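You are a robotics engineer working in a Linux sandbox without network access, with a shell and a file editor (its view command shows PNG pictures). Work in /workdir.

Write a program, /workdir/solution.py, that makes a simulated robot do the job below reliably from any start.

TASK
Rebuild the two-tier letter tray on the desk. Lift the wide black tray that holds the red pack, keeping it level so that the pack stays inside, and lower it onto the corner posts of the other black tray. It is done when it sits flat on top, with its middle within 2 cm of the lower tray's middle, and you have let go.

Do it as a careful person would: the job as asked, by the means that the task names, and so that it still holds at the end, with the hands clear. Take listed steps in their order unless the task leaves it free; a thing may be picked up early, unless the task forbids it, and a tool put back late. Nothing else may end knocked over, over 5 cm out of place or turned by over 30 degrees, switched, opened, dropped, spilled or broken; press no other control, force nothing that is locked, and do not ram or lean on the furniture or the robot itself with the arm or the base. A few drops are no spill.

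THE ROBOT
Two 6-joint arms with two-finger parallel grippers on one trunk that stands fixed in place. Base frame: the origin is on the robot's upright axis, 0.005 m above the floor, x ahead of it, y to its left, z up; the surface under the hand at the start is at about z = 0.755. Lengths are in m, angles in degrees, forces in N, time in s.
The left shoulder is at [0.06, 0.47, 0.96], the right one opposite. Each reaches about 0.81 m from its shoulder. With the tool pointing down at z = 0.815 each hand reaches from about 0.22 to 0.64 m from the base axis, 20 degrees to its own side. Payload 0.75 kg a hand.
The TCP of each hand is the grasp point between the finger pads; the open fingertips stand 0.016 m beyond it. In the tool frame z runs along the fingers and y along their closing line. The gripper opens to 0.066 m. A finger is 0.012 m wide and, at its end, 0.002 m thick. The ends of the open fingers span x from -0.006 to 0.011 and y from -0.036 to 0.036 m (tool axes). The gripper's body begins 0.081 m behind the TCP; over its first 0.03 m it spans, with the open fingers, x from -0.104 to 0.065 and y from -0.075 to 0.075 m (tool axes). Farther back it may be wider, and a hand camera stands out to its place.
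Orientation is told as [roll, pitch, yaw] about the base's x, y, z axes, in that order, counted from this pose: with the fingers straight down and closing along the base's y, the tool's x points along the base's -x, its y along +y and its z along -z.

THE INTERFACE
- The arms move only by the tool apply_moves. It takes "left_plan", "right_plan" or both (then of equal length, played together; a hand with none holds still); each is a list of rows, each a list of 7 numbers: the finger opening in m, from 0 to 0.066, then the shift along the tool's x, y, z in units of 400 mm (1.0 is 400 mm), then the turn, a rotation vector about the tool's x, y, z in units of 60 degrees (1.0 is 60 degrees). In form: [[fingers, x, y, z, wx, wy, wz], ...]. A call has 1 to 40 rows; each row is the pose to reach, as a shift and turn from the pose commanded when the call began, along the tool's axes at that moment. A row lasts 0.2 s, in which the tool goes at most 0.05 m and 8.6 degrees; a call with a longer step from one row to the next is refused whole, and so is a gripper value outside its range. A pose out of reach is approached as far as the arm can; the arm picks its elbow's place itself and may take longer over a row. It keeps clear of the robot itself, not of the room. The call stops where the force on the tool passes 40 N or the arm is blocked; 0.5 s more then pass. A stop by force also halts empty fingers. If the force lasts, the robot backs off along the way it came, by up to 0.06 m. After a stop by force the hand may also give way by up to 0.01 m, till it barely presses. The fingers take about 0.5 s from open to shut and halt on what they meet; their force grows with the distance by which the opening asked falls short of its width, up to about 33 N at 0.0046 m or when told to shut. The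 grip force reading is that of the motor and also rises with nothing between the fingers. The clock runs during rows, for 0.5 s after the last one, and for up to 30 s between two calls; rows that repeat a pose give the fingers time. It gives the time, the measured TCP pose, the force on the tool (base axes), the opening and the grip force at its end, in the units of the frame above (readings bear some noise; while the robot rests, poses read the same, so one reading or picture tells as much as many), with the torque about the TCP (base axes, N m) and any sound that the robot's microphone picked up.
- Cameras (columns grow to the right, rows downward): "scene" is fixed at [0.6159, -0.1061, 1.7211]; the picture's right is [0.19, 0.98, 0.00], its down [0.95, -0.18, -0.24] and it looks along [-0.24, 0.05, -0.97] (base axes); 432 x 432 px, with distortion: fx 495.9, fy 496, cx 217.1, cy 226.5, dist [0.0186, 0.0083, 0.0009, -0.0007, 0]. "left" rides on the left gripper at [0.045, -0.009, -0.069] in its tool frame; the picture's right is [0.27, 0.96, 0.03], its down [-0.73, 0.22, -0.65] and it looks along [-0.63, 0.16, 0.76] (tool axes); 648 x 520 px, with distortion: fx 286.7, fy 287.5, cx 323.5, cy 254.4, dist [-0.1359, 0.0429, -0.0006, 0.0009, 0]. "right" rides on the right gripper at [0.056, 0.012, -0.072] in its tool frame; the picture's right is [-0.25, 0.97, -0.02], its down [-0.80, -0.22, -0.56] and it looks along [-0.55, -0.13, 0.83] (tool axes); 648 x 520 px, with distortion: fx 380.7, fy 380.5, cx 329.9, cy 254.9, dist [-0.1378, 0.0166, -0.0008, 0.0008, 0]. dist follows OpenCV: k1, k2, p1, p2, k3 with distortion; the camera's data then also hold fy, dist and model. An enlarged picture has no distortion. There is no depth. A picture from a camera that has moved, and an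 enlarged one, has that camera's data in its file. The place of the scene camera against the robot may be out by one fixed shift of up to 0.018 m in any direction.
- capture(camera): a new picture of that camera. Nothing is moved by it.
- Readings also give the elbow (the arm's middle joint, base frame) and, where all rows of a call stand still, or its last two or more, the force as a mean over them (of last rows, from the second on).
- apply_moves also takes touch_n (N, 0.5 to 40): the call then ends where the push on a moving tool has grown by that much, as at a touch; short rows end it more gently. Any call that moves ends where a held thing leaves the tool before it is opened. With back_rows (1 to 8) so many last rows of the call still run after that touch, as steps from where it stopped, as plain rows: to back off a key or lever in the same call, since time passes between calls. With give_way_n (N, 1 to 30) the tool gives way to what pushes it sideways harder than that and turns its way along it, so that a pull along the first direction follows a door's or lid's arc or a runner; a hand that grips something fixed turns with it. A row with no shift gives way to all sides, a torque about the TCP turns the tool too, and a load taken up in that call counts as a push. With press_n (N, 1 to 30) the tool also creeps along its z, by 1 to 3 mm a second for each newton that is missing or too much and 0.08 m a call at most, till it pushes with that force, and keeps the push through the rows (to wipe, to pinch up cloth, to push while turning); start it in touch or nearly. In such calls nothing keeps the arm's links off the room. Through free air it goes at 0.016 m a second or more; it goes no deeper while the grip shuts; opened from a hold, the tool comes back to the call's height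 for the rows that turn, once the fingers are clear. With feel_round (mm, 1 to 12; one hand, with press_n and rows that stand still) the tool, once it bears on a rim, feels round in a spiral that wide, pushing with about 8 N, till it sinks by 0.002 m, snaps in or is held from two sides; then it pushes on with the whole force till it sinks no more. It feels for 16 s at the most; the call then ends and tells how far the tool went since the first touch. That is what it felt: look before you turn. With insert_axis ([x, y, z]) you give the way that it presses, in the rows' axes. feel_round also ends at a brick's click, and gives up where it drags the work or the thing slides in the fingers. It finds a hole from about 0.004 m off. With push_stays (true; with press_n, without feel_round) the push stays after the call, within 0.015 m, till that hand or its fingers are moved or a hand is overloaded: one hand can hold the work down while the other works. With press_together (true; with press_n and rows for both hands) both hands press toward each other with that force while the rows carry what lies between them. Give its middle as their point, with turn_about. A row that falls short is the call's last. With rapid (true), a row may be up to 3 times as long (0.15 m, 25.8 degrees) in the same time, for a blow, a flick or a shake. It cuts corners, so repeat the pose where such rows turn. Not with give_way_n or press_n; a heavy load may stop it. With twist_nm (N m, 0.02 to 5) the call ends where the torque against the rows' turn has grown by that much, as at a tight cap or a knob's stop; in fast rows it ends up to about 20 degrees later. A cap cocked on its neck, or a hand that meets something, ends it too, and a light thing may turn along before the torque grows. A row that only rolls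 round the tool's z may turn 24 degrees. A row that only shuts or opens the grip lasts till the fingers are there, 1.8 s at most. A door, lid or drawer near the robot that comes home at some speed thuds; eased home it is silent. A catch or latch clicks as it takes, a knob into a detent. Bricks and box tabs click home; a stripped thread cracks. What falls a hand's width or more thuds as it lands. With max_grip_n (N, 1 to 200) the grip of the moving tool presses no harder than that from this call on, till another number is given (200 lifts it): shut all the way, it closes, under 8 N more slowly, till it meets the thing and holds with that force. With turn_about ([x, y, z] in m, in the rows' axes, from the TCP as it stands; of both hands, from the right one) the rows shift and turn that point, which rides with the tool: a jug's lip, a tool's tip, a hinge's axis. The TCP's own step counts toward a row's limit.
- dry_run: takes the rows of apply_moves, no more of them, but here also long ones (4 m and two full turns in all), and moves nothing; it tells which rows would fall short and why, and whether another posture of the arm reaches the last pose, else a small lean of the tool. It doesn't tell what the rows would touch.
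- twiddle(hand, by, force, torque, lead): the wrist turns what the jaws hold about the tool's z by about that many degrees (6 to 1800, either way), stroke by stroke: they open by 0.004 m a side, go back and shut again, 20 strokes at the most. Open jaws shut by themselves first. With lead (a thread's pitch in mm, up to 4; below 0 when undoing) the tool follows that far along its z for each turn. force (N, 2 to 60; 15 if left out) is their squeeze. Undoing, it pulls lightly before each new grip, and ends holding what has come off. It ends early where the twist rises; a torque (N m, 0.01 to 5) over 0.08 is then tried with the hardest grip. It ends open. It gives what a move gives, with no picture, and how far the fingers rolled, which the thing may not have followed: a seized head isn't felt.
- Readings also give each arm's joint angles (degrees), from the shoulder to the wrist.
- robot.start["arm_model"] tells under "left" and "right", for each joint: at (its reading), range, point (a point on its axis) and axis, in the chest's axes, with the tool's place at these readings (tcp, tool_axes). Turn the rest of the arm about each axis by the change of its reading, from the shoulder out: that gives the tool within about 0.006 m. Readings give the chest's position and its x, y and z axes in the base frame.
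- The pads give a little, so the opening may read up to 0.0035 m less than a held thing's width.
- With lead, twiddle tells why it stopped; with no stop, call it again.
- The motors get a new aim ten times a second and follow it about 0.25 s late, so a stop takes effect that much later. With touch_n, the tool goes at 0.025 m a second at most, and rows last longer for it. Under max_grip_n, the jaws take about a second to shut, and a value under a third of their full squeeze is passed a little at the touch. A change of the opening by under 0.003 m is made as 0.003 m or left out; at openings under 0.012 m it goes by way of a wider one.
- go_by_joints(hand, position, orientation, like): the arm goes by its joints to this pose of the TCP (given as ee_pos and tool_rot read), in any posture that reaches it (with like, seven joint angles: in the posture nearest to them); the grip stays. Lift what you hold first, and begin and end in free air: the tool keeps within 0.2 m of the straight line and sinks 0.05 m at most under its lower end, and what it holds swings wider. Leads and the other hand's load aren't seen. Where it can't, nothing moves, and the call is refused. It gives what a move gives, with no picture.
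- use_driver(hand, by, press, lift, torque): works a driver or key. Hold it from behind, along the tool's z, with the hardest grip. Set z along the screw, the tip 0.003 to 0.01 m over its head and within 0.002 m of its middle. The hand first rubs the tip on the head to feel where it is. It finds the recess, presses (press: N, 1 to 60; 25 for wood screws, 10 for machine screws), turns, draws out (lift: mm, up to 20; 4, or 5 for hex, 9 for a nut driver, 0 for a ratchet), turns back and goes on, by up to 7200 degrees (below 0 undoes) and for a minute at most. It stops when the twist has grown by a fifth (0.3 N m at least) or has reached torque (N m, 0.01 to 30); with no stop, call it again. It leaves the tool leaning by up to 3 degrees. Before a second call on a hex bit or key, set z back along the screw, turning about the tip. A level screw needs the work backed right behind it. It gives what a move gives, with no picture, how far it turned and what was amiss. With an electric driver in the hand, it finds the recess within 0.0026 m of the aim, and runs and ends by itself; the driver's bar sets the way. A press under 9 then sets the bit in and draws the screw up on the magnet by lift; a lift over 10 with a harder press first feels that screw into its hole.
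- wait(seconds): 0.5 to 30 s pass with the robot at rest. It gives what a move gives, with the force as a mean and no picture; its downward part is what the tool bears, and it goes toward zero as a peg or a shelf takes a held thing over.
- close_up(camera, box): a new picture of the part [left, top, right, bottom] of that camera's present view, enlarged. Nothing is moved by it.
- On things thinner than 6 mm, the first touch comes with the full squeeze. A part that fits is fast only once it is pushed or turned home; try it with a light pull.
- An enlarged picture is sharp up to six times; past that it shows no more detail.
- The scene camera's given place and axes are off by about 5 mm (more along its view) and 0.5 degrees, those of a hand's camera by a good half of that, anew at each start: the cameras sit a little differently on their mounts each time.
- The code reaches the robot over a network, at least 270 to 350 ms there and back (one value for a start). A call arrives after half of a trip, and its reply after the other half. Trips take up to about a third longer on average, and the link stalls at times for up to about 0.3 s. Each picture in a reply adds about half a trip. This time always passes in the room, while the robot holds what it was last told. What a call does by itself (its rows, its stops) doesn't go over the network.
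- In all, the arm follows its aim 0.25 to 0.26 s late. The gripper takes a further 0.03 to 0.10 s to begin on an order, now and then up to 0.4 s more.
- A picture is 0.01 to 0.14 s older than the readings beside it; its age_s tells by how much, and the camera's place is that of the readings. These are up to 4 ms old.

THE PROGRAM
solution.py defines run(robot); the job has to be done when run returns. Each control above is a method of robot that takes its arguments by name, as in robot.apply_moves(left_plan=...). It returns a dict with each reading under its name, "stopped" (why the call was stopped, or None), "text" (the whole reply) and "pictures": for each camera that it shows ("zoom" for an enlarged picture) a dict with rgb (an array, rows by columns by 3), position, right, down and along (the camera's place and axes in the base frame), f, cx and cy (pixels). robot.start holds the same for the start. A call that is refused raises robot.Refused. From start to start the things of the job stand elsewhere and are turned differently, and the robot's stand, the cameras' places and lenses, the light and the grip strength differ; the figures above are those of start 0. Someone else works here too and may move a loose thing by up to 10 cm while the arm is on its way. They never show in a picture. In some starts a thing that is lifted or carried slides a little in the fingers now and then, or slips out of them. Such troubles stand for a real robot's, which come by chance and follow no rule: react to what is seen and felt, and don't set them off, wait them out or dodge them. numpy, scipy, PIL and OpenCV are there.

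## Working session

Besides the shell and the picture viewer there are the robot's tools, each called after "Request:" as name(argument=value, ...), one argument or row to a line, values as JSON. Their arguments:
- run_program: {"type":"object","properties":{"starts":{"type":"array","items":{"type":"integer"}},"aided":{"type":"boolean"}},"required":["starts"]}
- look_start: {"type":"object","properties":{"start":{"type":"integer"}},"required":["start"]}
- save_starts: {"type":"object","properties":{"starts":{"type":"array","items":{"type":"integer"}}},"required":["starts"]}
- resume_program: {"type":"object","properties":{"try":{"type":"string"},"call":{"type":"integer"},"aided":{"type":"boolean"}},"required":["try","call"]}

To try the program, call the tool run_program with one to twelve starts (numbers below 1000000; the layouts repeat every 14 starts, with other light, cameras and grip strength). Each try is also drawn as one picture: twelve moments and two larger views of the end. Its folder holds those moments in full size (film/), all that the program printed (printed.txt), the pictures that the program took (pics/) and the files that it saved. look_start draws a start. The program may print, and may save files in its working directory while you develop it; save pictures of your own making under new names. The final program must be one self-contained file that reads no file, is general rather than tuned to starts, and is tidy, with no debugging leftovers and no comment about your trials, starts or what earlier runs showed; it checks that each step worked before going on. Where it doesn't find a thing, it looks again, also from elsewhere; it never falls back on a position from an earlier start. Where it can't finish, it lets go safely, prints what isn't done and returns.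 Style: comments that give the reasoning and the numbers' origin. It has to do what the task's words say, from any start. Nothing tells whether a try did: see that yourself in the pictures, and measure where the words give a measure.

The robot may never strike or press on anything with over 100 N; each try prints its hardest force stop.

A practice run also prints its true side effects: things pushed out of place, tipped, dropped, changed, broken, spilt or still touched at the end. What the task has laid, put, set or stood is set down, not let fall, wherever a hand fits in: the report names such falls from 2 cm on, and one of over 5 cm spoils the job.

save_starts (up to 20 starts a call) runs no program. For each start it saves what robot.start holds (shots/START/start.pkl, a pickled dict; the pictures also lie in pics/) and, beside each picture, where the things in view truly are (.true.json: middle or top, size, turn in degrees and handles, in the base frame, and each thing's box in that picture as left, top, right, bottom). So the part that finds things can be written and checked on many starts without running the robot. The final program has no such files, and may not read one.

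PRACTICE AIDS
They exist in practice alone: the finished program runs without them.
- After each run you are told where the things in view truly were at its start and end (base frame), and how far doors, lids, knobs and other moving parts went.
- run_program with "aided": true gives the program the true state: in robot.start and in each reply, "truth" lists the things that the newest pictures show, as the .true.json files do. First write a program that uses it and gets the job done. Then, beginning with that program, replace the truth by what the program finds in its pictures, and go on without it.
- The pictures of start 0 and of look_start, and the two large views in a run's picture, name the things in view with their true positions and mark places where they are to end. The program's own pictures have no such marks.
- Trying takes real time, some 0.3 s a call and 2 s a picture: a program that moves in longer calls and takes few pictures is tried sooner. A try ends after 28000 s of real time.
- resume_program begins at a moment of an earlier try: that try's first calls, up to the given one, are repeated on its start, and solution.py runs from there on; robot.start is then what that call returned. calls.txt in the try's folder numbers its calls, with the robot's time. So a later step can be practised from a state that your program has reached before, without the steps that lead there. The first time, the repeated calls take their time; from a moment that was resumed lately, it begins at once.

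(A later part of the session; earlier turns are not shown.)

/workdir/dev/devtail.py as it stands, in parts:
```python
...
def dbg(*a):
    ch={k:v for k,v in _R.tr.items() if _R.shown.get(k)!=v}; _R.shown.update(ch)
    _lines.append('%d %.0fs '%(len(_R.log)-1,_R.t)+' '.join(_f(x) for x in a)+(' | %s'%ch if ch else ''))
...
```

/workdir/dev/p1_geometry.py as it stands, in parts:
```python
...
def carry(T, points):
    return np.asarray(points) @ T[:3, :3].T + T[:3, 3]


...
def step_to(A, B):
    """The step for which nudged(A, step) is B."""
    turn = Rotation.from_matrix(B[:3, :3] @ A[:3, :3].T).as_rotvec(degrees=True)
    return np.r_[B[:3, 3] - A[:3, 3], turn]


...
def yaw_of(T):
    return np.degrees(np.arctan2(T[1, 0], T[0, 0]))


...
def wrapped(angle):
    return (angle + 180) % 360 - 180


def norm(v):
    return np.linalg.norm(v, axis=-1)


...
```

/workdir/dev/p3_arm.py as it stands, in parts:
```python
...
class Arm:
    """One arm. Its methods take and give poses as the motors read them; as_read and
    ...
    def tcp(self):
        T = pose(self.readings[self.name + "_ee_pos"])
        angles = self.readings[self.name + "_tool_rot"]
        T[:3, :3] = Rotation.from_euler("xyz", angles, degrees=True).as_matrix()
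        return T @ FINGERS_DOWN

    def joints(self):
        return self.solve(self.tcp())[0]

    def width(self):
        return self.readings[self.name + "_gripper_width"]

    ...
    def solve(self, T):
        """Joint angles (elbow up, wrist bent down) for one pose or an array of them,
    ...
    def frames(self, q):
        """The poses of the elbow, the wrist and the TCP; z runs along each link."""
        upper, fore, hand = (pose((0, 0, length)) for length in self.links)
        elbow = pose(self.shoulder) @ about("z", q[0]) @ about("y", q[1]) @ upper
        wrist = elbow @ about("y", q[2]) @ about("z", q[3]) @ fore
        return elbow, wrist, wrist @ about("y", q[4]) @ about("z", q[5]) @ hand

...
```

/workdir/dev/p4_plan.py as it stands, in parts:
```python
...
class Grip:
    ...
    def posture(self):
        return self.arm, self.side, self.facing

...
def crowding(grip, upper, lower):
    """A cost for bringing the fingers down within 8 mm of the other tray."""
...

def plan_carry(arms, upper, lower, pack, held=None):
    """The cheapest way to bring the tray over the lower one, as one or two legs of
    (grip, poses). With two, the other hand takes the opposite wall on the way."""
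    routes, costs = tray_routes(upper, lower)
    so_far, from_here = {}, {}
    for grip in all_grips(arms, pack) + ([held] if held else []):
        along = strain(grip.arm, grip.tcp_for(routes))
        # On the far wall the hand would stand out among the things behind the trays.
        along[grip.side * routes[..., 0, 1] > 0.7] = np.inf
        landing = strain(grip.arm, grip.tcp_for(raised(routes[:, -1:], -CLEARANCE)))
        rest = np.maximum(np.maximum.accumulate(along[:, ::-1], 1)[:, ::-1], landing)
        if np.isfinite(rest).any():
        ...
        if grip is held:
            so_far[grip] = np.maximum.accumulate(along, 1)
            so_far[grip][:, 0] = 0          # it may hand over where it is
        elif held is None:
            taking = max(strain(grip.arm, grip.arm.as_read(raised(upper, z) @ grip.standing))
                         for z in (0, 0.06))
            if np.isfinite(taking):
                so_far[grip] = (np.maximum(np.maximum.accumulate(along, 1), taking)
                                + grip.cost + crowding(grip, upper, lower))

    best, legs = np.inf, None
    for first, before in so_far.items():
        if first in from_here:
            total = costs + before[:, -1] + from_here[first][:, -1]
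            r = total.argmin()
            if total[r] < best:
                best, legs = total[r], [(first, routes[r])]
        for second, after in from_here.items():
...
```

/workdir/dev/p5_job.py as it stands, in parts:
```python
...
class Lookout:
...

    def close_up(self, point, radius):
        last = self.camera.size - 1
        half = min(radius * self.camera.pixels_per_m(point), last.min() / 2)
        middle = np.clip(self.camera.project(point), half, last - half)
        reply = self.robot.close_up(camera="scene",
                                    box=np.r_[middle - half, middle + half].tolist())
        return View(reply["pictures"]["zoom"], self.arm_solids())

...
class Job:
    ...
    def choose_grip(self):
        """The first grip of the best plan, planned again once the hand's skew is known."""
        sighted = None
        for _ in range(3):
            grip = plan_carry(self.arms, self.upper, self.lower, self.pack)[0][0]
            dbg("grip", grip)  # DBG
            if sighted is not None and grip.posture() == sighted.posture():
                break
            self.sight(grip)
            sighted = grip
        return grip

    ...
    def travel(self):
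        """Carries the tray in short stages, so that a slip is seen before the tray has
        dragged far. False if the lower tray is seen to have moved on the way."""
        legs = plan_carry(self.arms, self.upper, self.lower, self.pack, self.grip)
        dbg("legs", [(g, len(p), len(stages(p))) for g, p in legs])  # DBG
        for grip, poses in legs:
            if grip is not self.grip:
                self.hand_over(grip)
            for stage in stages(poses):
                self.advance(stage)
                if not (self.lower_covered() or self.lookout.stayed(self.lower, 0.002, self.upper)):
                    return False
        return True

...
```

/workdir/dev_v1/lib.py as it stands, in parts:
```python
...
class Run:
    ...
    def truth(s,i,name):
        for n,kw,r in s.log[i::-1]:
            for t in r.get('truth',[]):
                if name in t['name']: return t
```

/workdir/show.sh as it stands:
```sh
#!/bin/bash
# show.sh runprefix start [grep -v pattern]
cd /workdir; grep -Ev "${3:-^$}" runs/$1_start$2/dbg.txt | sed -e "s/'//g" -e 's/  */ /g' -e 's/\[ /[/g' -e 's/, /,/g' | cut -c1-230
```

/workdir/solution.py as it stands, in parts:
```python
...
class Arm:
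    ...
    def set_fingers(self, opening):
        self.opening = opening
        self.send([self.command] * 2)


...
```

```bash
cd /workdir && ./show.sh 011 3 'rough|stayed' | cut -c1-170; for s in 2 1 9; do echo == $s; ./show.sh 011 $s | grep -E 'TROUBLE|slip|SEATED|height|put down'; done
```

```text
8 7s fine [<s1.00 d0.3 q1.70 e288>,<s0.58 d0.5 q0.95 e76>] @(457 -69 787 -0.4 0.7)
14 7s fine [<s0.95 d0.3 q1.65 e278>,<s0.60 d0.5 q1.07 e109>] @(527 191 786 -3.0 0.7)
14 7s SEATED? along [-61.8 -50.9] across [-256.0 -270.8] above [-59.6 -59.4 -59.5 -59.2]
14 7s grip right/-1/0/0/30
17 20s sight right [-4.0 2.3 6.9 0.3 0.4 -1.2] <s0.95 d0.8 q1.55 e66>
17 20s grip right/-1/180/0/30
20 31s sight right [-4.5 5.7 6.0 0.1 0.2 -1.3] <s0.88 d0.8 q1.51 e73>
20 31s grip right/-1/0/0/30
23 42s sight right [-3.6 3.4 6.5 -0.1 0.5 -1.3] <s0.94 d0.9 q1.61 e68>
27 51s at wall [0.4 1.0 -0.1 0.2 0.0 -0.2]
31 56s track [-0.3 -0.9 2.4 1.1 -0.0 -0.3] <s1.00 d1.9 q1.56 e83> @(455 -73 807 -0.5 0.1) | {u: (449,-68,814,-1,1)}
33 59s track [-0.9 0.2 -0.3 -0.3 0.1 0.1] <s0.98 d1.9 q1.55 e80> @(452 -74 871 -0.5 0.6) | {u: (447,-69,879,-1,1)}
37 59s lower 0.0 <s1.00 d0.2 q1.76 e310> sight 1.00 | {u: (447,-69,878,-1,1)}
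37 59s legs [(right/-1/0/0/30,6,2),(left/1/0/0/30,20,5)]
39 64s track [-0.4 -0.1 -1.4 -0.4 -0.0 0.0] <s1.00 d1.9 q1.54 e79> @(451 -47 875 -0.9 0.7) | {u: (446,-42,883,-1,0)}
42 68s track [-0.5 -0.1 -1.1 -0.3 0.0 0.1] <s0.97 d1.9 q1.50 e73> @(446 1 873 -1.1 0.6) | {u: (442,6,882,-2,1)}
44 68s track [-0.0 -0.2 -0.3 -0.1 0.0 -0.0] <s0.97 d1.9 q1.51 e74> @(446 1 872 -1.1 0.7)
48 68s exact [0.3 0.4 0.0 -0.1 -0.0 0.0] <s1.00 d0.4 q1.67 e231> @(446 1 873 -1.1 0.7)
51 76s track [-0.3 -0.5 -0.3 -0.1 0.1 -0.0] <s0.98 d1.9 q1.53 e76> @(446 1 872 -1.1 0.8)
55 76s exact [0.0 0.1 0.0 0.0 0.1 0.0] <s0.98 d0.4 q1.74 e249> @(446 1 873 -1.1 0.7) | {u: (442,6,881,-2,1)}
55 76s sight left [6.5 12.6 8.7 2.3 2.1 0.4] <s0.95 d1.1 q1.62 e60>
60 88s track [-0.7 -0.9 -1.6 -0.4 0.1 -0.0] <s1.00 d2.3 q1.42 e41> @(446 1 871 -1.1 1.1)
64 88s exact [-0.0 0.0 -0.2 -0.4 -0.0 -0.0] <s0.96 d0.5 q1.70 e158> @(447 2 873 -1.1 1.0)
65 93s at wall [-0.8 0.6 1.4 -0.0 0.1 0.1]
72 107s track [0.1 1.7 -2.9 -0.0 -0.3 -0.3] <s0.98 d1.7 q1.57 e75> @(446 3 867 -1.4 0.6) | {u: (441,9,876,-2,1)}
76 107s exact [0.6 2.2 -2.5 -0.2 -0.4 -0.3] <s1.00 d0.4 q1.72 e226> @(446 4 867 -1.5 0.8)
78 111s track [-0.9 -0.9 -0.8 0.1 0.3 -0.0] <s1.00 d1.7 q1.57 e75> @(445 5 868 -1.4 0.6) | {u: (440,10,878,-2,1)}
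80 114s track [0.1 0.7 -0.9 0.1 -0.2 -0.0] <s1.00 d1.7 q1.53 e72> @(441 47 869 -1.7 0.8) | {u: (437,52,880,-2,2)}
83 118s track [0.3 1.7 -0.2 0.5 -0.2 -0.0] <s1.00 d1.6 q1.50 e73> @(438 108 875 -2.3 0.5) | {u: (434,113,885,-3,1)}
86 122s track [0.3 1.3 -0.1 0.6 -0.1 0.0] <s0.95 d1.7 q1.46 e69> @(431 168 875 -2.7 0.7) | {u: (428,173,885,-3,1)}
89 126s track [0.3 1.5 -0.8 0.4 -0.1 -0.0] <s0.97 d1.7 q1.53 e75> @(467 192 876 -3.3 0.6) | {u: (463,196,886,-4,0)}
92 130s track [-0.1 1.3 -0.1 0.3 0.1 -0.0] <s1.00 d2.0 q1.58 e82> @(528 192 873 -2.8 0.2) | {u: (525,196,883,-3,1)}
93 130s track [0.0 0.0 -0.0 0.0 0.0 0.0] <s1.00 d2.0 q1.60 e84> @(528 192 873 -2.8 0.2)
97 130s exact [0.2 0.1 0.5 -0.1 -0.1 -0.1] <s0.97 d0.4 q1.73 e247> @(528 192 874 -2.9 0.2)
99 135s track [0.0 -0.3 -0.8 0.2 0.1 0.1] <s1.00 d2.0 q1.63 e87> @(527 190 860 -3.0 0.4) | {u: (524,194,869,-4,0)}
103 135s exact [0.2 -0.1 -0.2 0.2 0.0 0.1] <s0.97 d0.4 q1.73 e247> @(527 190 860 -3.1 0.5)
103 135s height 14.0 along [1.0 0.8] across [-1.1 -0.8] above [13.7 13.7 15.0 15.0]
105 140s track [-0.3 -0.0 -1.0 0.3 0.3 0.0] <s0.95 d2.0 q1.58 e82> @(525 192 849 -3.1 0.1) | {u: (521,196,859,-4,0)}
109 140s exact [0.2 -0.0 -0.3 0.0 -0.1 -0.0] <s0.96 d0.4 q1.71 e241> @(525 192 850 -3.2 0.6)
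109 140s height 6.0 along [-1.0 -1.7] across [-0.3 0.6] above [3.9 3.7 4.8 4.6]
111 144s track [-0.5 -0.0 -1.0 0.6 -0.0 -0.0] <s0.97 d2.1 q1.56 e79> @(526 191 845 -3.0 0.6) | {u: (522,195,855,-4,0)}
115 144s exact [-0.4 -0.2 -0.3 0.2 -0.0 -0.1] <s0.98 d0.4 q1.73 e246> @(526 191 846 -3.1 0.7)
115 144s height -2.0 along [-0.2 -0.5] across [-0.4 0.0] above [-0.1 -0.1 0.2 0.2]
124 156s fine [<s0.98 d0.3 q1.71 e296>,<s0.54 d0.5 q1.07 e109>] @(526 191 846 -3.1 0.7)
125 156s SEATED? along [-0.2 -0.4] across [-0.3 0.0] above [0.3 0.3 0.3 0.4]
125 156s END
== 2
14 7s SEATED? along [103.0 338.6] across [86.2 -233.3] above [-60.9 -59.9 -60.1 -59.1]
80 89s height 14.0 along [-1.0 -0.1] across [1.4 0.2] above [15.8 15.6 14.9 14.7]
86 94s height 6.0 along [0.2 0.5] across [0.9 0.6] above [8.1 7.5 6.3 5.7]
92 98s height -2.0 along [0.8 -0.6] across [-0.7 1.2] above [-0.8 -0.7 0.0 0.2]
102 113s SEATED? along [0.8 -0.5] across [-0.5 1.3] above [0.3 0.5 0.0 0.2]
== 1
14 6s SEATED? along [76.8 74.7] across [-297.2 -294.3] above [-59.2 -59.4 -61.7 -61.9]
62 82s slip? [0.2 0.3 -0.9 -0.8 -0.5 -0.0] <s0.88 d1.4 q1.58 e96> @(480 -159 888 113.4 1.1)
69 89s slip? [0.0 -0.1 -0.8 -0.3 -0.3 -0.1] <s0.83 d1.5 q1.50 e85> @(481 -146 888 122.2 0.4)
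76 96s slip? [-0.5 0.2 -1.0 -0.2 0.3 -0.1] <s0.86 d1.5 q1.57 e90> @(482 -132 888 130.4 0.3)
83 102s slip? [-0.6 -0.3 -1.2 -0.3 0.1 -0.1] <s0.86 d1.7 q1.61 e88> @(482 -117 887 139.3 0.4)
96 115s slip? [-0.1 1.3 -1.3 0.3 -0.8 -0.2] <s0.95 d1.6 q1.55 e78> @(485 -74 886 165.4 0.7)
116 130s height 14.0 along [0.1 0.6] across [1.1 0.5] above [9.4 7.8 6.4 4.9]
122 135s height 6.0 along [1.0 1.5] across [1.4 0.6] above [4.1 2.7 2.4 1.0]
128 140s height -2.0 along [0.2 1.1] across [-0.7 -1.9] above [-0.2 1.8 0.8 2.8]
138 156s SEATED? along [-0.3 1.1] across [0.2 -1.6] above [-3.1 -1.4 -0.7 1.0]
== 9
14 7s SEATED? along [-347.4 -583.3] across [-307.5 12.4] above [-61.2 -60.6 -60.8 -60.3]
62 77s slip? [-0.5 -0.2 -1.8 -0.5 0.0 0.1] <s0.87 d1.7 q1.37 e76> @(455 0 866 91.3 0.3)
69 83s slip? [0.3 -1.1 1.7 1.2 -0.4 -0.3] <s0.88 d1.6 q1.57 e98> @(463 44 868 91.1 1.1)
74 83s slip? [-0.6 -0.1 0.0 0.6 0.1 -0.0] <s0.89 d1.6 q1.56 e96> @(463 44 868 91.2 0.9)
80 92s slip? [-0.0 -0.9 2.3 -0.5 1.1 0.3] <s0.89 d1.7 q1.55 e95> @(461 44 853 91.0 1.3)
84 92s height 14.0 along [-0.4 -0.2] across [-0.2 -0.5] above [15.6 11.3 18.4 14.1]
86 98s slip? [-1.0 0.2 -1.1 1.1 -0.8 -0.3] <s0.91 d1.6 q1.51 e90> @(460 44 841 90.7 1.0)
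90 98s height 6.0 along [1.7 2.0] across [2.5 2.0] above [-1.3 -5.2 0.1 -3.8]
96 104s height 6.0 along [-0.5 -0.0] across [1.0 0.4] above [0.3 1.9 0.5 2.2]
102 108s height -2.0 along [-1.0 -1.7] across [-0.4 0.6] above [0.6 0.9 1.1 1.4]
112 120s SEATED? along [-1.1 -1.7] across [-0.2 0.7] above [-0.4 -0.5 0.2 0.1]
```

```bash
cd /workdir && python3 - <<'EOF'
p='dev/p5_job.py'; s=open(p).read()
s=s.replace('''            grip = plan_carry(self.arms, self.upper, self.lower, self.pack)[0][0]
''','''            grip = plan_carry(self.arms, self.upper, self.lower, self.pack, liked=sighted)[0][0]
''')
s=s.replace("if sighted is not None and grip.posture() == sighted.posture():","if grip.posture() == sighted:").replace("sighted = grip\n","sighted = grip.posture()\n")
s=s.replace("self.pack, self.grip)","self.pack, held=self.grip)")
open(p,'w').write(s)
p='dev/p4_plan.py'; s=open(p).read()
s=s.replace("def plan_carry(arms, upper, lower, pack, held=None):","def plan_carry(arms, upper, lower, pack, held=None, liked=None):")
s=s.replace('''the opposite wall on the way."""''','''the opposite wall on the way.
    It begins with the held grip, or else rather with one in the liked posture."""''')
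s=s.replace('''                                + grip.cost + crowding(grip, upper, lower))''','''                                + grip.cost + crowding(grip, upper, lower)
                                + 1.5 * (grip.posture() != liked))''')
open(p,'w').write(s)
EOF
cat > dev/exp_drop.py <<'EOF'


_mt=Job.move_tray; _st={}
def _move(self,poses,pace):
    if 'rng' not in _st:
        _st['rng']=np.random.default_rng(int(abs(self.lookout.camera.eye.sum())*1e5)+SEED); _st['n']=0
    _mt(self,poses,pace)
    if pace==0.012 and _st['n']<NDROP and _st['rng'].random()<PDROP and _st.get('travel'):
        _st['n']+=1; arm=self.grip.arm
        dbg('INJECT DROP',poses[-1],'lower',self.lower)
        arm.set_fingers(0.014); arm.set_fingers(0)
Job.move_tray=_move
_tv=Job.travel
def _travel(self):
    _st['travel']=True
    try: return _tv(self)
    finally: _st['travel']=False
Job.travel=_travel
EOF
cat > drop.sh <<'EOF'
#!/bin/bash
cd /workdir; (cat dev/p[0-9]_*.py; echo "SEED,NDROP,PDROP=$1,$2,$3"; cat dev/exp_drop.py dev/devtail.py) > solution.py; python3 -m py_compile solution.py
EOF
chmod +x drop.sh; ./drop.sh 0 2 0.3
```

```text
(no output)
```

Request:
run_program(
  starts=[28,5,6,7,4,11],
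  aided=true,
)

```text
start 28: the program ran to its end; ended at 234 s after 162 calls; force stops 0; side effects: none; picture: runs/012_start28/film.png
truly, at the start (base frame, m): upper letter tray middle [0.536, -0.27, 0.785], turned 3.0 degrees; lower letter tray middle [0.454, 0.06, 0.785], turned -84.0 degrees; order form middle [0.454, 0.06, 0.758], its own corners [[0.364, -0.098, 0.758], [0.573, -0.077, 0.759], [0.543, 0.219, 0.759], [0.334, 0.197, 0.758]], 100% lying open; memory stick pack middle [0.501, -0.252, 0.768], turned 13.0 degrees; HDMI cable box middle [0.721, 0.075, 0.895], turned 100.0 degrees; HDMI cable box middle [0.751, 0.081, 0.895], turned 100.0 degrees; cable display middle [0.792, 0.086, 0.914], turned 100.0 degrees; HDMI cable box middle [0.782, 0.086, 0.895], turned 100.0 degrees
truly, at the end (base frame, m): upper letter tray middle [0.454, 0.062, 0.845], turned -84.0 degrees; lower letter tray middle [0.454, 0.06, 0.785], turned -84.0 degrees
Backing off: the right fingers are 0.0 mm apart, which is not the wall's thickness.
Backing off: the right fingers are 0.0 mm apart, which is not the wall's thickness.
Done: the trays are stacked, the pack inside.

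start 5: the program ran to its end; ended at 511 s after 349 calls; force stops 1, the hardest at 40 N; side effects: none; picture: runs/012_start5/film.png
truly, at the start (base frame, m): upper letter tray middle [0.475, -0.246, 0.797], turned 1.0 degrees; lower letter tray middle [0.454, 0.09, 0.797], turned -179.0 degrees; memory stick pack middle [0.441, -0.227, 0.78], turned 11.0 degrees; order form middle [0.454, 0.09, 0.771], its own corners [[0.304, 0.193, 0.77], [0.307, -0.017, 0.771], [0.604, -0.012, 0.771], [0.601, 0.198, 0.77]], 100% lying open; HDMI cable box middle [0.737, 0.068, 0.898], turned 91.0 degrees; HDMI cable box middle [0.765, 0.068, 0.898], turned 91.0 degrees
truly, at the end (base frame, m): upper letter tray middle [0.454, 0.089, 0.857], turned -179.0 degrees; lower letter tray middle [0.454, 0.091, 0.797], turned -179.0 degrees; computer mouse middle [0.433, -0.748, 0.787], turned -69.0 degrees
Backing off: the right fingers are 0.0 mm apart, which is not the wall's thickness.
Backing off: the right arm was stopped: stopped in row 8 (right hand): the held thing left the tool; the commanded pose is now the measured one.
Backing off: the right arm was stopped: stopped in row 3 (right hand): the force on the tool passed its limit at 40 N (the readings are from after the stop); the commanded pose is now the measured one.
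Backing off: the right arm was stopped: stopped in row 9 (right hand): the held thing left the tool; the commanded pose is now the measured one.
Backing off: the right fingers are 0.0 mm apart, which is not the wall's thickness.
Backing off: the held tray is not seen where the hand is.
Done: the trays are stacked, the pack inside.

start 6: the program ran to its end; ended at 294 s after 231 calls; force stops 0; side effects: none; picture: runs/012_start6/film.png
truly, at the start (base frame, m): upper letter tray middle [0.507, -0.317, 0.784], turned -4.0 degrees; lower letter tray middle [0.51, 0.048, 0.783], turned 85.0 degrees; order form middle [0.51, 0.048, 0.757], its own corners [[0.628, 0.186, 0.757], [0.419, 0.205, 0.757], [0.392, -0.09, 0.757], [0.601, -0.11, 0.757]], 100% lying open; memory stick pack middle [0.475, -0.295, 0.766], turned 6.0 degrees; HDMI cable box middle [0.691, 0.056, 0.892], turned 84.0 degrees; HDMI cable box middle [0.722, 0.053, 0.892], turned 84.0 degrees; cable display middle [0.761, 0.047, 0.91], turned 84.0 degrees; HDMI cable box middle [0.752, 0.05, 0.892], turned 84.0 degrees; prepaid card middle [0.696, -0.095, 0.754], turned 45.0 degrees; payment leaflet middle [0.736, -0.383, 0.754], its own corners [[0.895, -0.471, 0.754], [0.873, -0.262, 0.754], [0.578, -0.294, 0.754], [0.6, -0.503, 0.754]], 100% lying open; HDMI cable box middle [0.783, 0.047, 0.892], turned 84.0 degrees
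truly, at the end (base frame, m): upper letter tray middle [0.511, 0.047, 0.843], turned 85.0 degrees; lower letter tray middle [0.51, 0.048, 0.783], turned 85.0 degrees; computer mouse middle [0.374, -0.748, 0.772], turned -40.0 degrees
Backing off: the right fingers are 0.0 mm apart, which is not the wall's thickness.
Backing off: the right fingers are 0.0 mm apart, which is not the wall's thickness.
Done: the trays are stacked, the pack inside.

start 7: the program ran to its end; ended at 217 s after 181 calls; force stops 0; side effects: none; picture: runs/012_start7/film.png
truly, at the start (base frame, m): upper letter tray middle [0.484, -0.175, 0.788], turned 4.0 degrees; lower letter tray middle [0.466, 0.132, 0.788], turned -5.0 degrees; order form middle [0.466, 0.132, 0.762], its own corners [[0.604, 0.013, 0.761], [0.623, 0.223, 0.762], [0.328, 0.25, 0.762], [0.309, 0.041, 0.761]], 100% lying open; memory stick pack middle [0.449, -0.157, 0.771], turned 14.0 degrees; HDMI cable box middle [0.745, 0.189, 0.886], turned 99.0 degrees
truly, at the end (base frame, m): upper letter tray middle [0.469, 0.134, 0.848], turned -5.0 degrees; lower letter tray middle [0.466, 0.132, 0.788], turned -5.0 degrees; computer mouse middle [0.458, -0.648, 0.777], turned -96.0 degrees; memory stick pack middle [0.442, 0.161, 0.831], turned 7.0 degrees
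Backing off: the right fingers are 0.0 mm apart, which is not the wall's thickness.
Backing off: the right fingers are 0.0 mm apart, which is not the wall's thickness.
Done: the trays are stacked, the pack inside.

start 4: the program ran to its end; ended at 226 s after 164 calls; force stops 0; side effects: none; picture: runs/012_start4/film.png
truly, at the start (base frame, m): upper letter tray middle [0.403, -0.318, 0.787], turned -6.0 degrees; lower letter tray middle [0.477, -0.034, 0.787], turned -19.0 degrees; order form middle [0.477, -0.034, 0.761], its own corners [[0.583, -0.181, 0.76], [0.651, 0.017, 0.761], [0.37, 0.113, 0.761], [0.302, -0.086, 0.76]], 100% lying open; memory stick pack middle [0.371, -0.295, 0.77], turned 4.0 degrees; prepaid card middle [0.696, -0.206, 0.758], turned -4.0 degrees; payment leaflet middle [0.72, -0.504, 0.758], its own corners [[0.875, -0.599, 0.757], [0.861, -0.389, 0.757], [0.565, -0.41, 0.758], [0.579, -0.619, 0.758]], 100% lying open
truly, at the end (base frame, m): upper letter tray middle [0.478, -0.034, 0.847], turned -19.0 degrees; lower letter tray middle [0.477, -0.034, 0.787], turned -19.0 degrees
Backing off: the right fingers are 0.0 mm apart, which is not the wall's thickness.
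Backing off: the right fingers are 0.0 mm apart, which is not the wall's thickness.
Done: the trays are stacked, the pack inside.

start 11: the program ran to its end; ended at 176 s after 148 calls; force stops 0; side effects: none; picture: runs/012_start11/film.png
truly, at the start (base frame, m): upper letter tray middle [0.508, -0.051, 0.79], turned -1.0 degrees; lower letter tray middle [0.529, 0.26, 0.79], turned -5.0 degrees; memory stick pack middle [0.474, -0.03, 0.772], turned 9.0 degrees; order form middle [0.529, 0.26, 0.763], its own corners [[0.667, 0.141, 0.763], [0.687, 0.35, 0.763], [0.391, 0.378, 0.763], [0.371, 0.169, 0.763]], 100% lying open
truly, at the end (base frame, m): upper letter tray middle [0.53, 0.263, 0.85], turned -5.0 degrees; lower letter tray middle [0.529, 0.263, 0.79], turned -5.0 degrees; computer mouse middle [0.478, -0.515, 0.778], turned -57.0 degrees
Backing off: the tray has slid too far in the fingers.
Done: the trays are stacked, the pack inside.
```

```bash
cd /workdir && ./show.sh 012 5 ' rough| stayed| track| exact|at wall|SEATED' | cut -c1-190
```

```text
8 6s fine [<s0.98 d0.4 q1.81 e322>,<s0.68 d0.4 q1.10 e115>] @(478 -232 798 1.1 0.7)
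14 6s fine [<s0.94 d0.3 q1.55 e272>,<s0.68 d0.3 q1.18 e149>] @(456 106 798 -179.0 0.7)
14 6s grip right/1/0/18/30
17 21s sight right [-4.6 -11.1 -0.9 3.7 3.2 -8.0] <s1.00 d0.8 q1.65 e104>
17 21s grip right/1/0/-9/30
36 44s lower 0.0 <s0.99 d0.2 q1.55 e227> sight 0.89
36 44s legs [(right/1/0/-9/30,25,17)]
37 50s INJECT DROP @(448 -200 886 -0.6 0.0) lower @(456 106 798 -179.0 0.7) | {u: (446,-215,882,-1,0)}
39 53s TROUBLE the right fingers are 0.0 mm apart,which is not the walls thickness | {u: (448,-214,797,-1,0)}
49 66s fine [<s1.00 d0.4 q1.81 e320>,<s0.63 d0.4 q1.09 e112>] @(450 -200 798 -0.4 0.6)
54 66s lower 0.0 <s0.99 d0.2 q1.58 e279> sight 1.00
54 66s grip right/1/0/-9/30
57 83s sight right [-3.8 -9.5 1.8 2.5 2.9 -7.8] <s1.00 d0.6 q1.65 e86>
57 83s grip right/1/0/-9/30
69 106s TROUBLE the right arm was stopped: stopped in row 8 (right hand): the held thing left the tool; the commanded pose is now the measured one | {u: (440,-205,797,-3,0)}
79 118s fine [<s1.00 d0.4 q1.82 e328>,<s0.75 d0.4 q1.13 e124>] @(442 -191 798 -3.2 0.7)
84 118s lower 0.1 <s0.98 d0.2 q1.58 e279> sight 1.00
84 118s grip right/1/0/-9/30
87 135s sight right [-3.6 -9.8 2.1 2.5 3.1 -7.7] <s1.00 d0.6 q1.66 e90>
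87 135s grip right/1/0/-9/30
104 157s lower 0.1 <s0.94 d0.2 q1.54 e216> sight 0.78
104 157s legs [(right/1/0/-9/30,25,16)]
105 163s TROUBLE the right arm was stopped: stopped in row 3 (right hand): the force on the tool passed its limit at 40 N (the readings are from after the stop); the commanded pose is now th
107 164s put down @(438 -187 796 -3.7 0.7)
117 180s fine [<s0.99 d0.4 q1.81 e325>,<s0.76 d0.4 q1.14 e128>] @(442 -189 798 -3.0 0.7)
122 180s lower 0.1 <s0.96 d0.2 q1.59 e280> sight 1.00
122 180s grip right/1/0/-9/30
125 195s sight right [-3.6 -9.6 2.0 2.3 3.1 -7.7] <s1.00 d0.6 q1.67 e94>
125 195s grip right/1/0/-9/30
137 218s TROUBLE the right arm was stopped: stopped in row 9 (right hand): the held thing left the tool; the commanded pose is now the measured one | {u: (435,-190,797,-6,0)}
147 231s fine [<s1.00 d0.4 q1.80 e321>,<s0.82 d0.5 q1.17 e139>] @(437 -176 798 -6.2 0.6)
152 231s lower 0.0 <s0.98 d0.2 q1.58 e278> sight 1.00
152 231s grip right/-1/0/0/17
155 247s sight right [-4.1 -8.5 2.2 2.3 2.9 -7.8] <s0.98 d0.7 q1.63 e78>
155 247s grip right/-1/0/0/17
173 268s lower 0.1 <s0.97 d0.2 q1.55 e254> sight 1.00
173 268s legs [(right/-1/0/0/17,7,4),(left/1/180/25/30,19,13)]
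177 278s INJECT DROP @(416 -83 886 -5.0 0.0) lower @(456 106 798 -179.0 0.7) | {u: (415,-98,885,-5,0)}
179 282s TROUBLE the right fingers are 0.0 mm apart,which is not the walls thickness | {u: (400,-126,830,1,16),l: (454,91,797,-179,0)}
189 292s fine [<s0.99 d0.4 q1.80 e324>,<s0.84 d0.5 q1.36 e193>] @(402 -112 830 1.1 16.4)
190 292s grip right/1/0/18/30
193 307s sight right [-5.2 -12.0 0.2 3.2 4.0 -7.6] <s1.00 d0.7 q1.57 e86>
193 307s grip right/1/0/18/30
211 327s lower 1.3 <s0.90 d0.3 q1.34 e101> sight 0.59
211 327s legs [(right/1/0/18/30,22,13),(left/-1/0/0/17,4,2)]
257 381s TROUBLE the held tray is not seen where the hand is
259 387s put down @(412 54 857 176.7 0.7)
269 402s fine [<s0.93 d0.3 q1.50 e256>,<s0.87 d0.3 q1.27 e180>] @(410 54 858 177.6 0.7)
270 402s grip left/-1/0/0/17
273 418s sight left [2.7 -14.3 0.2 2.2 -3.0 -2.7] <s0.96 d0.7 q1.49 e64>
273 418s grip left/-1/0/0/17
293 440s lower 0.3 <s0.87 d0.4 q1.49 e74> sight 0.37 | {u: (408,46,882,178,1)}
293 440s legs [(left/-1/0/0/17,25,3)]
298 450s slip? [-0.8 -0.3 0.3 0.1 -0.1 -0.1] <s0.89 d1.2 q1.51 e103> @(414 107 888 -179.4 0.3)
305 458s slip? [-0.0 -0.1 1.4 -0.2 0.1 -0.1] <s0.88 d1.1 q1.53 e105> @(455 107 888 -178.9 0.5)
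311 458s slip? [-0.5 -0.1 0.9 0.0 0.2 0.0] <s0.91 d1.1 q1.53 e105> @(455 107 888 -178.9 0.4)
321 470s height 14.0 along [-2.9 -1.3] across [1.9 -0.3] above [15.5 15.6 16.2 16.3]
327 475s height 6.0 along [0.1 -0.7] across [0.9 2.0] above [7.4 6.2 8.7 7.5]
333 480s height 6.0 along [1.2 1.5] across [-1.3 -1.6] above [1.6 3.8 0.5 2.7]
335 484s slip? [-0.6 -0.2 1.3 -0.1 0.3 -0.0] <s0.87 d1.2 q1.49 e101> @(454 104 861 -178.9 0.6)
339 484s height -2.0 along [0.4 -0.5] across [0.6 1.8] above [-0.2 -0.3 1.3 1.3]
348 501s fine [<s0.95 d0.2 q1.62 e290>,<s0.67 d0.3 q1.13 e135>] @(455 104 858 -179.0 0.7)
349 501s END
```

View /workdir/runs/012_start5/film.png

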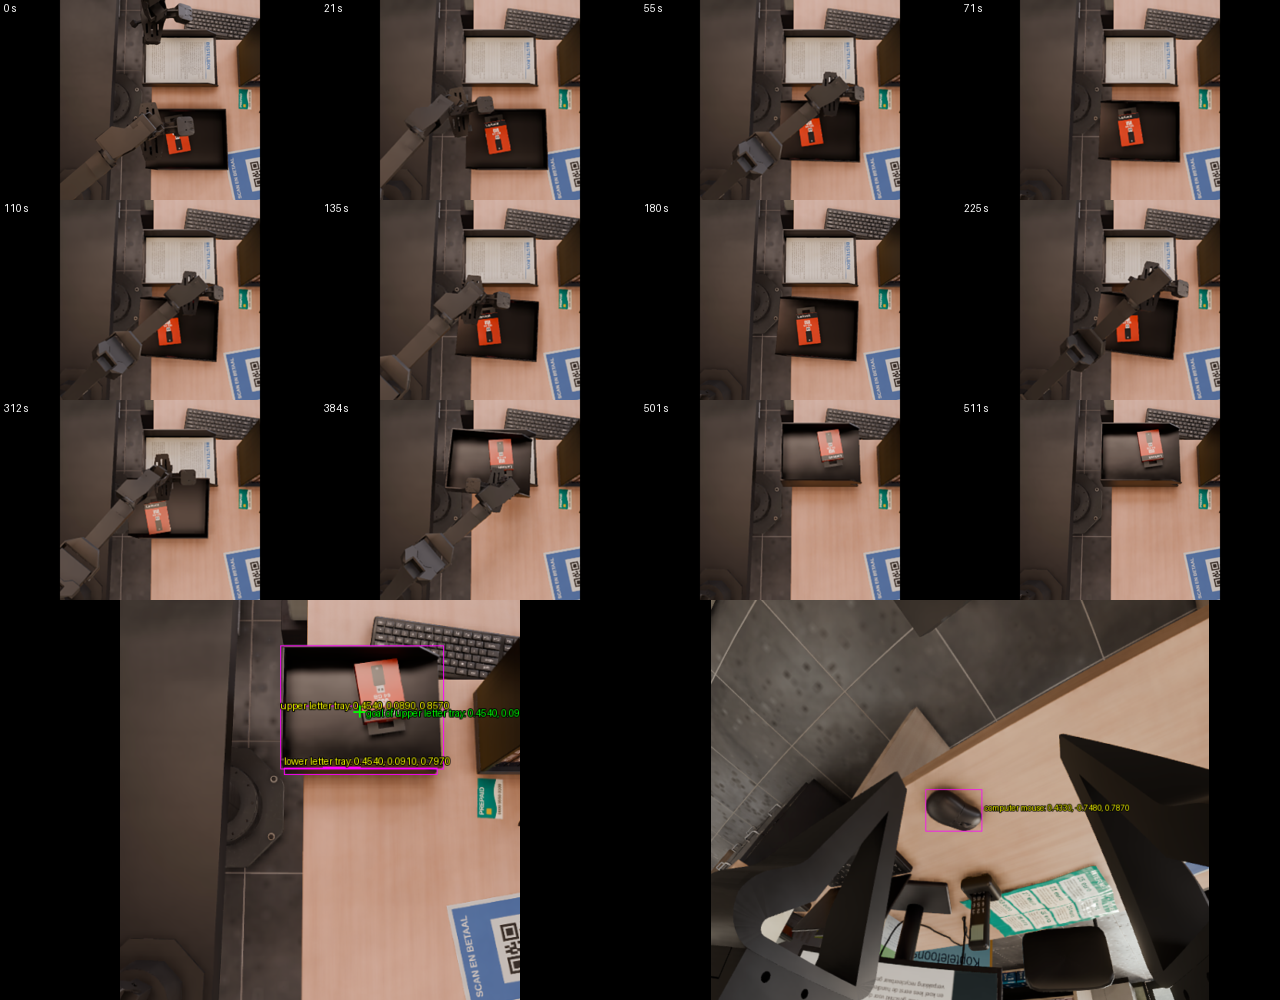

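```bash
cd /workdir && ./show.sh 012 5 | awk '($1>=60&&$1<=69)||($1>=95&&$1<=107)||($1>=130&&$1<=137)||($1>=248&&$1<=259)' | cut -c1-190; python3 - <<'EOF'
exec(open('/workdir/dev/lib.py').read())
r=Run('012_start5')
for i in list(range(62,70))+list(range(93,109)):
    n,kw,o=r.log[i]
    if n=='apply_moves': print(i,len(kw.get('right_plan',[])),o['right_ee_pos'],o['right_wrist_force'],o['right_gripper_width'],o['right_joint angles'])
EOF
```

```text
62 93s stayed 0.6 <s0.98 d0.4 q1.73 e86> sight 0.66
64 98s at wall [0.6 -0.3 1.6 0.1 -0.2 0.2]
66 100s stayed 3.8 <s0.98 d0.4 q1.71 e81> sight 0.66 | {u: (448,-211,797,-1,0)}
68 103s track [-1.4 4.0 2.6 -1.2 0.1 -0.5] <s0.98 d4.0 q1.71 e87> @(446 -196 815 -0.6 1.5) | {u: (444,-211,815,-1,2)}
69 106s TROUBLE the right arm was stopped: stopped in row 8 (right hand): the held thing left the tool; the commanded pose is now the measured one | {u: (440,-205,797,-3,0)}
96 151s stayed 6.0 <s0.96 d0.4 q1.69 e80> sight 0.64 | {u: (441,-200,797,-4,0)}
98 154s track [-0.5 4.2 1.6 -0.9 -0.8 -0.4] <s0.98 d4.1 q1.66 e76> @(440 -187 816 -3.8 0.9) | {u: (438,-202,815,-4,1)}
100 157s track [-2.4 0.4 0.8 -0.2 0.2 -0.7] <s1.00 d4.0 q1.67 e79> @(437 -189 883 -4.5 0.9) | {u: (436,-203,881,-5,2)}
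104 157s lower 0.1 <s0.94 d0.2 q1.54 e216> sight 0.78
104 157s legs [(right/1/0/-9/30,25,16)]
105 163s TROUBLE the right arm was stopped: stopped in row 3 (right hand): the force on the tool passed its limit at 40 N (the readings are from after the stop); the commanded pose is now th
107 164s track [0.3 -0.0 -0.9 0.3 0.4 0.0] <s1.00 d3.9 q1.69 e81> @(437 -188 886 -3.7 0.9)
107 164s put down @(438 -187 796 -3.7 0.7)
130 205s stayed 0.7 <s0.96 d0.4 q1.72 e84> sight 0.66
132 210s at wall [-0.4 0.5 1.3 0.1 -0.3 0.1]
134 212s stayed 5.8 <s0.96 d0.4 q1.67 e78> sight 0.65 | {u: (439,-198,797,-3,0)}
136 215s track [-0.6 4.0 1.8 -1.2 -0.2 -0.5] <s0.96 d4.1 q1.70 e82> @(439 -187 813 -3.2 1.5) | {u: (437,-202,812,-3,2)}
137 218s TROUBLE the right arm was stopped: stopped in row 9 (right hand): the held thing left the tool; the commanded pose is now the measured one | {u: (435,-190,797,-6,0)}
248 378s track [0.6 0.4 -0.8 -0.6 0.5 -0.1] <s0.98 d1.4 q1.47 e71> @(411 54 885 167.7 0.8) | {u: (410,39,884,168,1)}
249 378s stayed 0.9 <s0.87 d0.6 q1.51 e34> sight 0.41
251 381s track [0.7 0.4 -0.2 -0.6 0.6 -0.2] <s0.97 d1.6 q1.39 e61> @(412 55 884 176.7 1.0) | {u: (411,40,883,176,1)}
252 381s stayed 0.7 <s0.88 d0.6 q1.51 e36> sight 0.45
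253 381s track [0.1 -0.1 0.1 -0.1 0.0 0.0] <s0.95 d1.6 q1.38 e60> @(412 55 884 176.7 1.1)
257 381s exact [0.1 -0.5 1.0 0.0 -0.1 -0.0] <s0.69 d0.4 q1.38 e153> @(412 54 885 176.6 1.0)
257 381s TROUBLE the held tray is not seen where the hand is
259 387s track [0.0 -0.1 0.1 -0.1 0.0 0.0] <s0.95 d1.6 q1.39 e60> @(412 55 884 176.7 1.2)
259 387s put down @(412 54 857 176.7 0.7)
63 9 [0.4581, -0.0923, 0.8063] [6.3, 4.5, 5.6] 0.028 [39.9, 55.1, 0.0, 50.6, 10.1, 80.7, 45.5]
64 4 [0.4575, -0.0938, 0.802] [5.4, 4.4, 5.6] 0.028 [39.7, 55.2, 0.0, 51.2, 10.3, 80.1, 45.1]
65 4 [0.4574, -0.0947, 0.7999] [15.2, 12.1, 8.7] 0.0045 [39.6, 55.2, 0.0, 51.8, 10.4, 79.6, 45.2]
67 10 [0.454, -0.0945, 0.814] [-3.4, -3.8, -12.2] 0.0045 [40.5, 56.3, 0.0, 46.7, 8.5, 86.2, 47.3]
69 9 [0.4521, -0.0953, 0.8847] [-10.4, -10.6, -4.2] 0.0 [40.3, 50.8, 0.0, 43.7, 9.2, 93.6, 48.3]
93 9 [0.4557, -0.0837, 0.8042] [3.6, 3.9, 5.1] 0.028 [40.6, 56.1, 0.0, 48.9, 10.5, 80.9, 49.1]
94 3 [0.4551, -0.0846, 0.8012] [8.0, 7.1, 4.6] 0.028 [40.5, 56.1, 0.0, 49.5, 10.5, 80.4, 48.9]
95 4 [0.4555, -0.0845, 0.8014] [3.2, 3.5, 3.8] 0.0045 [40.4, 56.1, 0.0, 49.5, 10.9, 80.4, 48.9]
97 10 [0.454, -0.0868, 0.8165] [16.9, 14.5, -9.4] 0.0045 [40.9, 57.0, 0.0, 44.8, 9.2, 86.6, 50.9]
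99 8 [0.4533, -0.0889, 0.883] [-4.1, -1.8, -12.7] 0.0045 [40.5, 53.9, 0.0, 38.2, 10.0, 96.8, 52.2]
105 7 [0.4516, -0.0876, 0.8889] [-29.0, -22.9, -7.8] 0.0048 [40.6, 52.9, 0.0, 39.0, 10.4, 96.4, 51.4]
106 0 [0.4517, -0.0875, 0.8889] [-28.5, -24.8, -8.4] 0.0048 [40.6, 53.0, 0.0, 38.9, 10.5, 96.5, 51.4]
108 20 [0.4536, -0.0872, 0.801] [5.9, 3.8, 11.9] 0.0048 [40.8, 56.8, 0.0, 48.2, 9.5, 82.5, 49.4]
```

```bash
cd /workdir && cat > dev/t8.py <<'EOF'
exec(open('/workdir/dev/lib.py').read())
np.set_printoptions(precision=2)
def jac(arm,q):
    T=arm.frames(q)[2]
    return np.array([step_to(T,arm.frames(q+e*.01)[2])*np.r_[[1/np.radians(.01)]*3,[100]*3] for e in np.eye(6)]).T
for d in sorted(glob.glob('runs/01[12]*'))+['runs/009_start8','runs/009_start0']:
    r=Run(d[5:])
    class R: start=r.log[0][2]
    for h in('right','left'):
        rd=dict(R.start); arm=Arm(R,rd,h); taus=[];Fs=[]
        for n,kw,o in r.log[1:]:
            if h+'_plan' in kw and not o['stopped']:
                rd.update(o); W=np.r_[o[h+'_wrist_force'],o[h+'_torque']]; Fs.append((round(norm(W[:3])),round(1000*(arm.links[:2].sum()-arm.solve(arm.tcp())[1])),round(arm.joints()[4])))
                if arm.width()>.02: taus.append(jac(arm,arm.joints()).T@W)
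        if len(taus)>3: print(d[5:],h,len(taus),abs(np.array(taus)).max(0),sorted(Fs)[-3:])
EOF
python3 dev/t8.py
cat > dev/t9.py <<'EOF'
exec(open('/workdir/dev/lib.py').read())
rows=[]
for d in sum([sorted(glob.glob('runs/'+a+'*')) for a in sys.argv[1:]],[]):
    r=Run(d[5:]); bias=None
    for f in r.fits:
        i=f[1][-1][0]
        if r.log[i][0]!='close_up' or f[1][0][1]<400: continue
        c=carry(f[4],(0,0,.03)); ts=[r.truth(i,n) for n in('upper','lower')]
        if bias is None:
            if len(f[1])==4 and abs(wrapped(yaw_of(f[4])-ts[0]['yaw']))<5: bias=c-ts[0]['centre']
            else: continue
        t=min(ts,key=lambda t:norm(c-bias-t['centre']))
        dy=abs(wrapped(yaw_of(f[4])-t['yaw'])); e=c-bias-t['centre']
        kind='flip' if dy>90 else 'true' if norm(e[:2])<.004 and abs(e[2])<.007 and dy<2 else 'off'
        rows.append((kind,len(f[1]),t['name'][0],round(float(f[5]),2),round(float(f[6]),2),d[5:].replace('_start',':'),i,np.round(e*1000).astype(int).tolist()))
for kind in('true','flip','off'):
    for n in(1,4):
        for w in 'ul':
            a=[x for x in rows if x[:3]==(kind,n,w)]
            if not a: continue
            s=np.array([x[3:5] for x in a]); print(kind,n,w,len(a),'sup',np.percentile(s[:,0],[0,5,50,95,100]),'score',np.percentile(s[:,1],[0,5,50,95,100]))
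            if kind=='off': print('   ',[x[3:] for x in a][:10])
            if kind=='true': print('   ',[x[3:7] for x in sorted(a,key=lambda x:x[3])[:3]])
EOF
python3 dev/t9.py 011 012
```

```text
011_start1 right 11 [ 1.19  4.63  7.46  0.49  6.23  0.06] [(31, 46, 70), (36, 28, 95), (37, 37, 90)]
011_start2 right 11 [ 0.46  4.77  6.99  0.27  5.32  0.09] [(24, 65, 68), (25, 96, 79), (29, 58, 84)]
011_start3 right 10 [ 1.29  3.09  6.34  0.69  5.47  0.08] [(22, 62, 86), (23, 90, 71), (26, 25, 78)]
011_start3 left 10 [ 0.53  3.79  6.80  0.33  5.74  0.05] [(27, 83, 75), (28, 60, 78), (31, 37, 91)]
011_start9 right 10 [ 0.97  5.56  5.12  0.46  3.71  0.07] [(28, 49, 58), (30, 52, 55), (31, 55, 54)]
012_start11 left 16 [ 1.81  4.23  6.04  0.51  4.77  0.07] [(23, 118, 59), (24, 132, 44), (28, 93, 51)]
012_start28 right 24 [ 0.86  4.10  6.09  0.71  4.70  0.09] [(24, 101, 78), (25, 65, 83), (26, 69, 57)]
012_start4 right 22 [ 0.67  4.06  6.67  0.70  5.00  0.06] [(21, 103, 62), (22, 142, 59), (26, 33, 91)]
012_start5 right 53 [ 1.27  4.40  8.15  0.62  7.35  0.10] [(35, 48, 68), (36, 27, 89), (39, 26, 89)]
012_start5 left 16 [ 2.02  3.72  6.52  0.48  5.20  0.05] [(22, 126, 67), (22, 166, 62), (24, 58, 77)]
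012_start6 right 24 [ 0.93  4.45  5.27  0.45  3.26  0.08] [(21, 137, 66), (22, 155, 43), (23, 145, 45)]
012_start6 left 15 [ 1.52  4.89  6.96  0.35  5.85  0.08] [(32, 65, 72), (33, 58, 72), (37, 10, 114)]
012_start7 right 25 [ 2.01  3.86  5.92  0.48  4.21  0.07] [(27, 25, 65), (29, 50, 64), (36, 21, 70)]
009_start8 right 15 [ 0.40  4.11  6.30  0.39  4.18  0.07] [(22, 127, 82), (23, 85, 90), (23, 121, 84)]
009_start0 right 16 [ 0.73  3.96  5.71  0.36  3.80  0.07] [(23, 65, 86), (23, 78, 72), (23, 100, 81)]
true 1 u 341 sup [ 0.81  0.87  0.97  1.00  1.00] score [ 1.24  1.38  1.62  1.78  1.85]
    [(0.81, 1.45, '012:4', 94), (0.81, 1.32, '012:4', 111), (0.81, 1.31, '012:4', 111)]
true 1 l 100 sup [ 0.78  0.83  0.98  1.00  1.00] score [ 1.42  1.46  1.61  1.76  1.82]
    [(0.78, 1.46, '011:1', 40), (0.79, 1.42, '012:5', 220), (0.8, 1.46, '011:1', 37)]
true 4 u 120 sup [ 0.69  0.92  0.98  1.00  1.00] score [ 1.09  1.43  1.64  1.81  1.85]
    [(0.69, 1.38, '012:5', 257), (0.73, 1.09, '012:28', 134), (0.77, 1.44, '012:28', 146)]
true 4 l 41 sup [ 0.87  0.94  0.99  1.00  1.00] score [ 1.34  1.54  1.67  1.81  1.84]
    [(0.87, 1.49, '012:5', 293), (0.9, 1.34, '012:5', 211), (0.94, 1.55, '012:5', 14)]
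flip 1 u 26 sup [ 0.65  0.66  0.77  0.92  0.93] score [ 0.96  1.04  1.26  1.37  1.40]
flip 1 l 12 sup [ 0.71  0.71  0.80  0.95  0.97] score [ 1.11  1.11  1.29  1.45  1.47]
flip 4 u 36 sup [ 0.54  0.57  0.68  0.87  0.89] score [ 0.79  0.90  1.09  1.28  1.36]
flip 4 l 12 sup [ 0.60  0.62  0.78  0.88  0.89] score [ 1.03  1.05  1.23  1.36  1.37]
off 1 u 3 sup [ 0.36  0.40  0.80  0.90  0.91] score [ 0.64  0.69  1.12  1.37  1.40]
    [(0.91, 1.4, '012:11', 41, [1, 3, 14]), (0.36, 0.64, '012:11', 49, [1, -8, 57]), (0.8, 1.12, '012:7', 166, [2, -11, 21])]
off 1 l 2 sup [ 0.93  0.93  0.97  1.00  1.00] score [ 1.14  1.16  1.32  1.48  1.50]
    [(1.0, 1.5, '012:7', 171, [433, 214, -9]), (0.93, 1.14, '012:7', 176, [382, 232, -21])]
off 4 u 2 sup [ 0.68  0.69  0.76  0.82  0.83] score [ 1.04  1.05  1.16  1.26  1.27]
    [(0.83, 1.27, '012:11', 45, [1, 2, 9]), (0.68, 1.04, '012:7', 170, [2, -14, 27])]
off 4 l 2 sup [ 0.73  0.74  0.85  0.97  0.98] score [ 1.17  1.18  1.27  1.36  1.37]
    [(0.98, 1.37, '012:7', 175, [433, 212, -3]), (0.73, 1.17, '012:7', 180, [382, 232, -23])]
```

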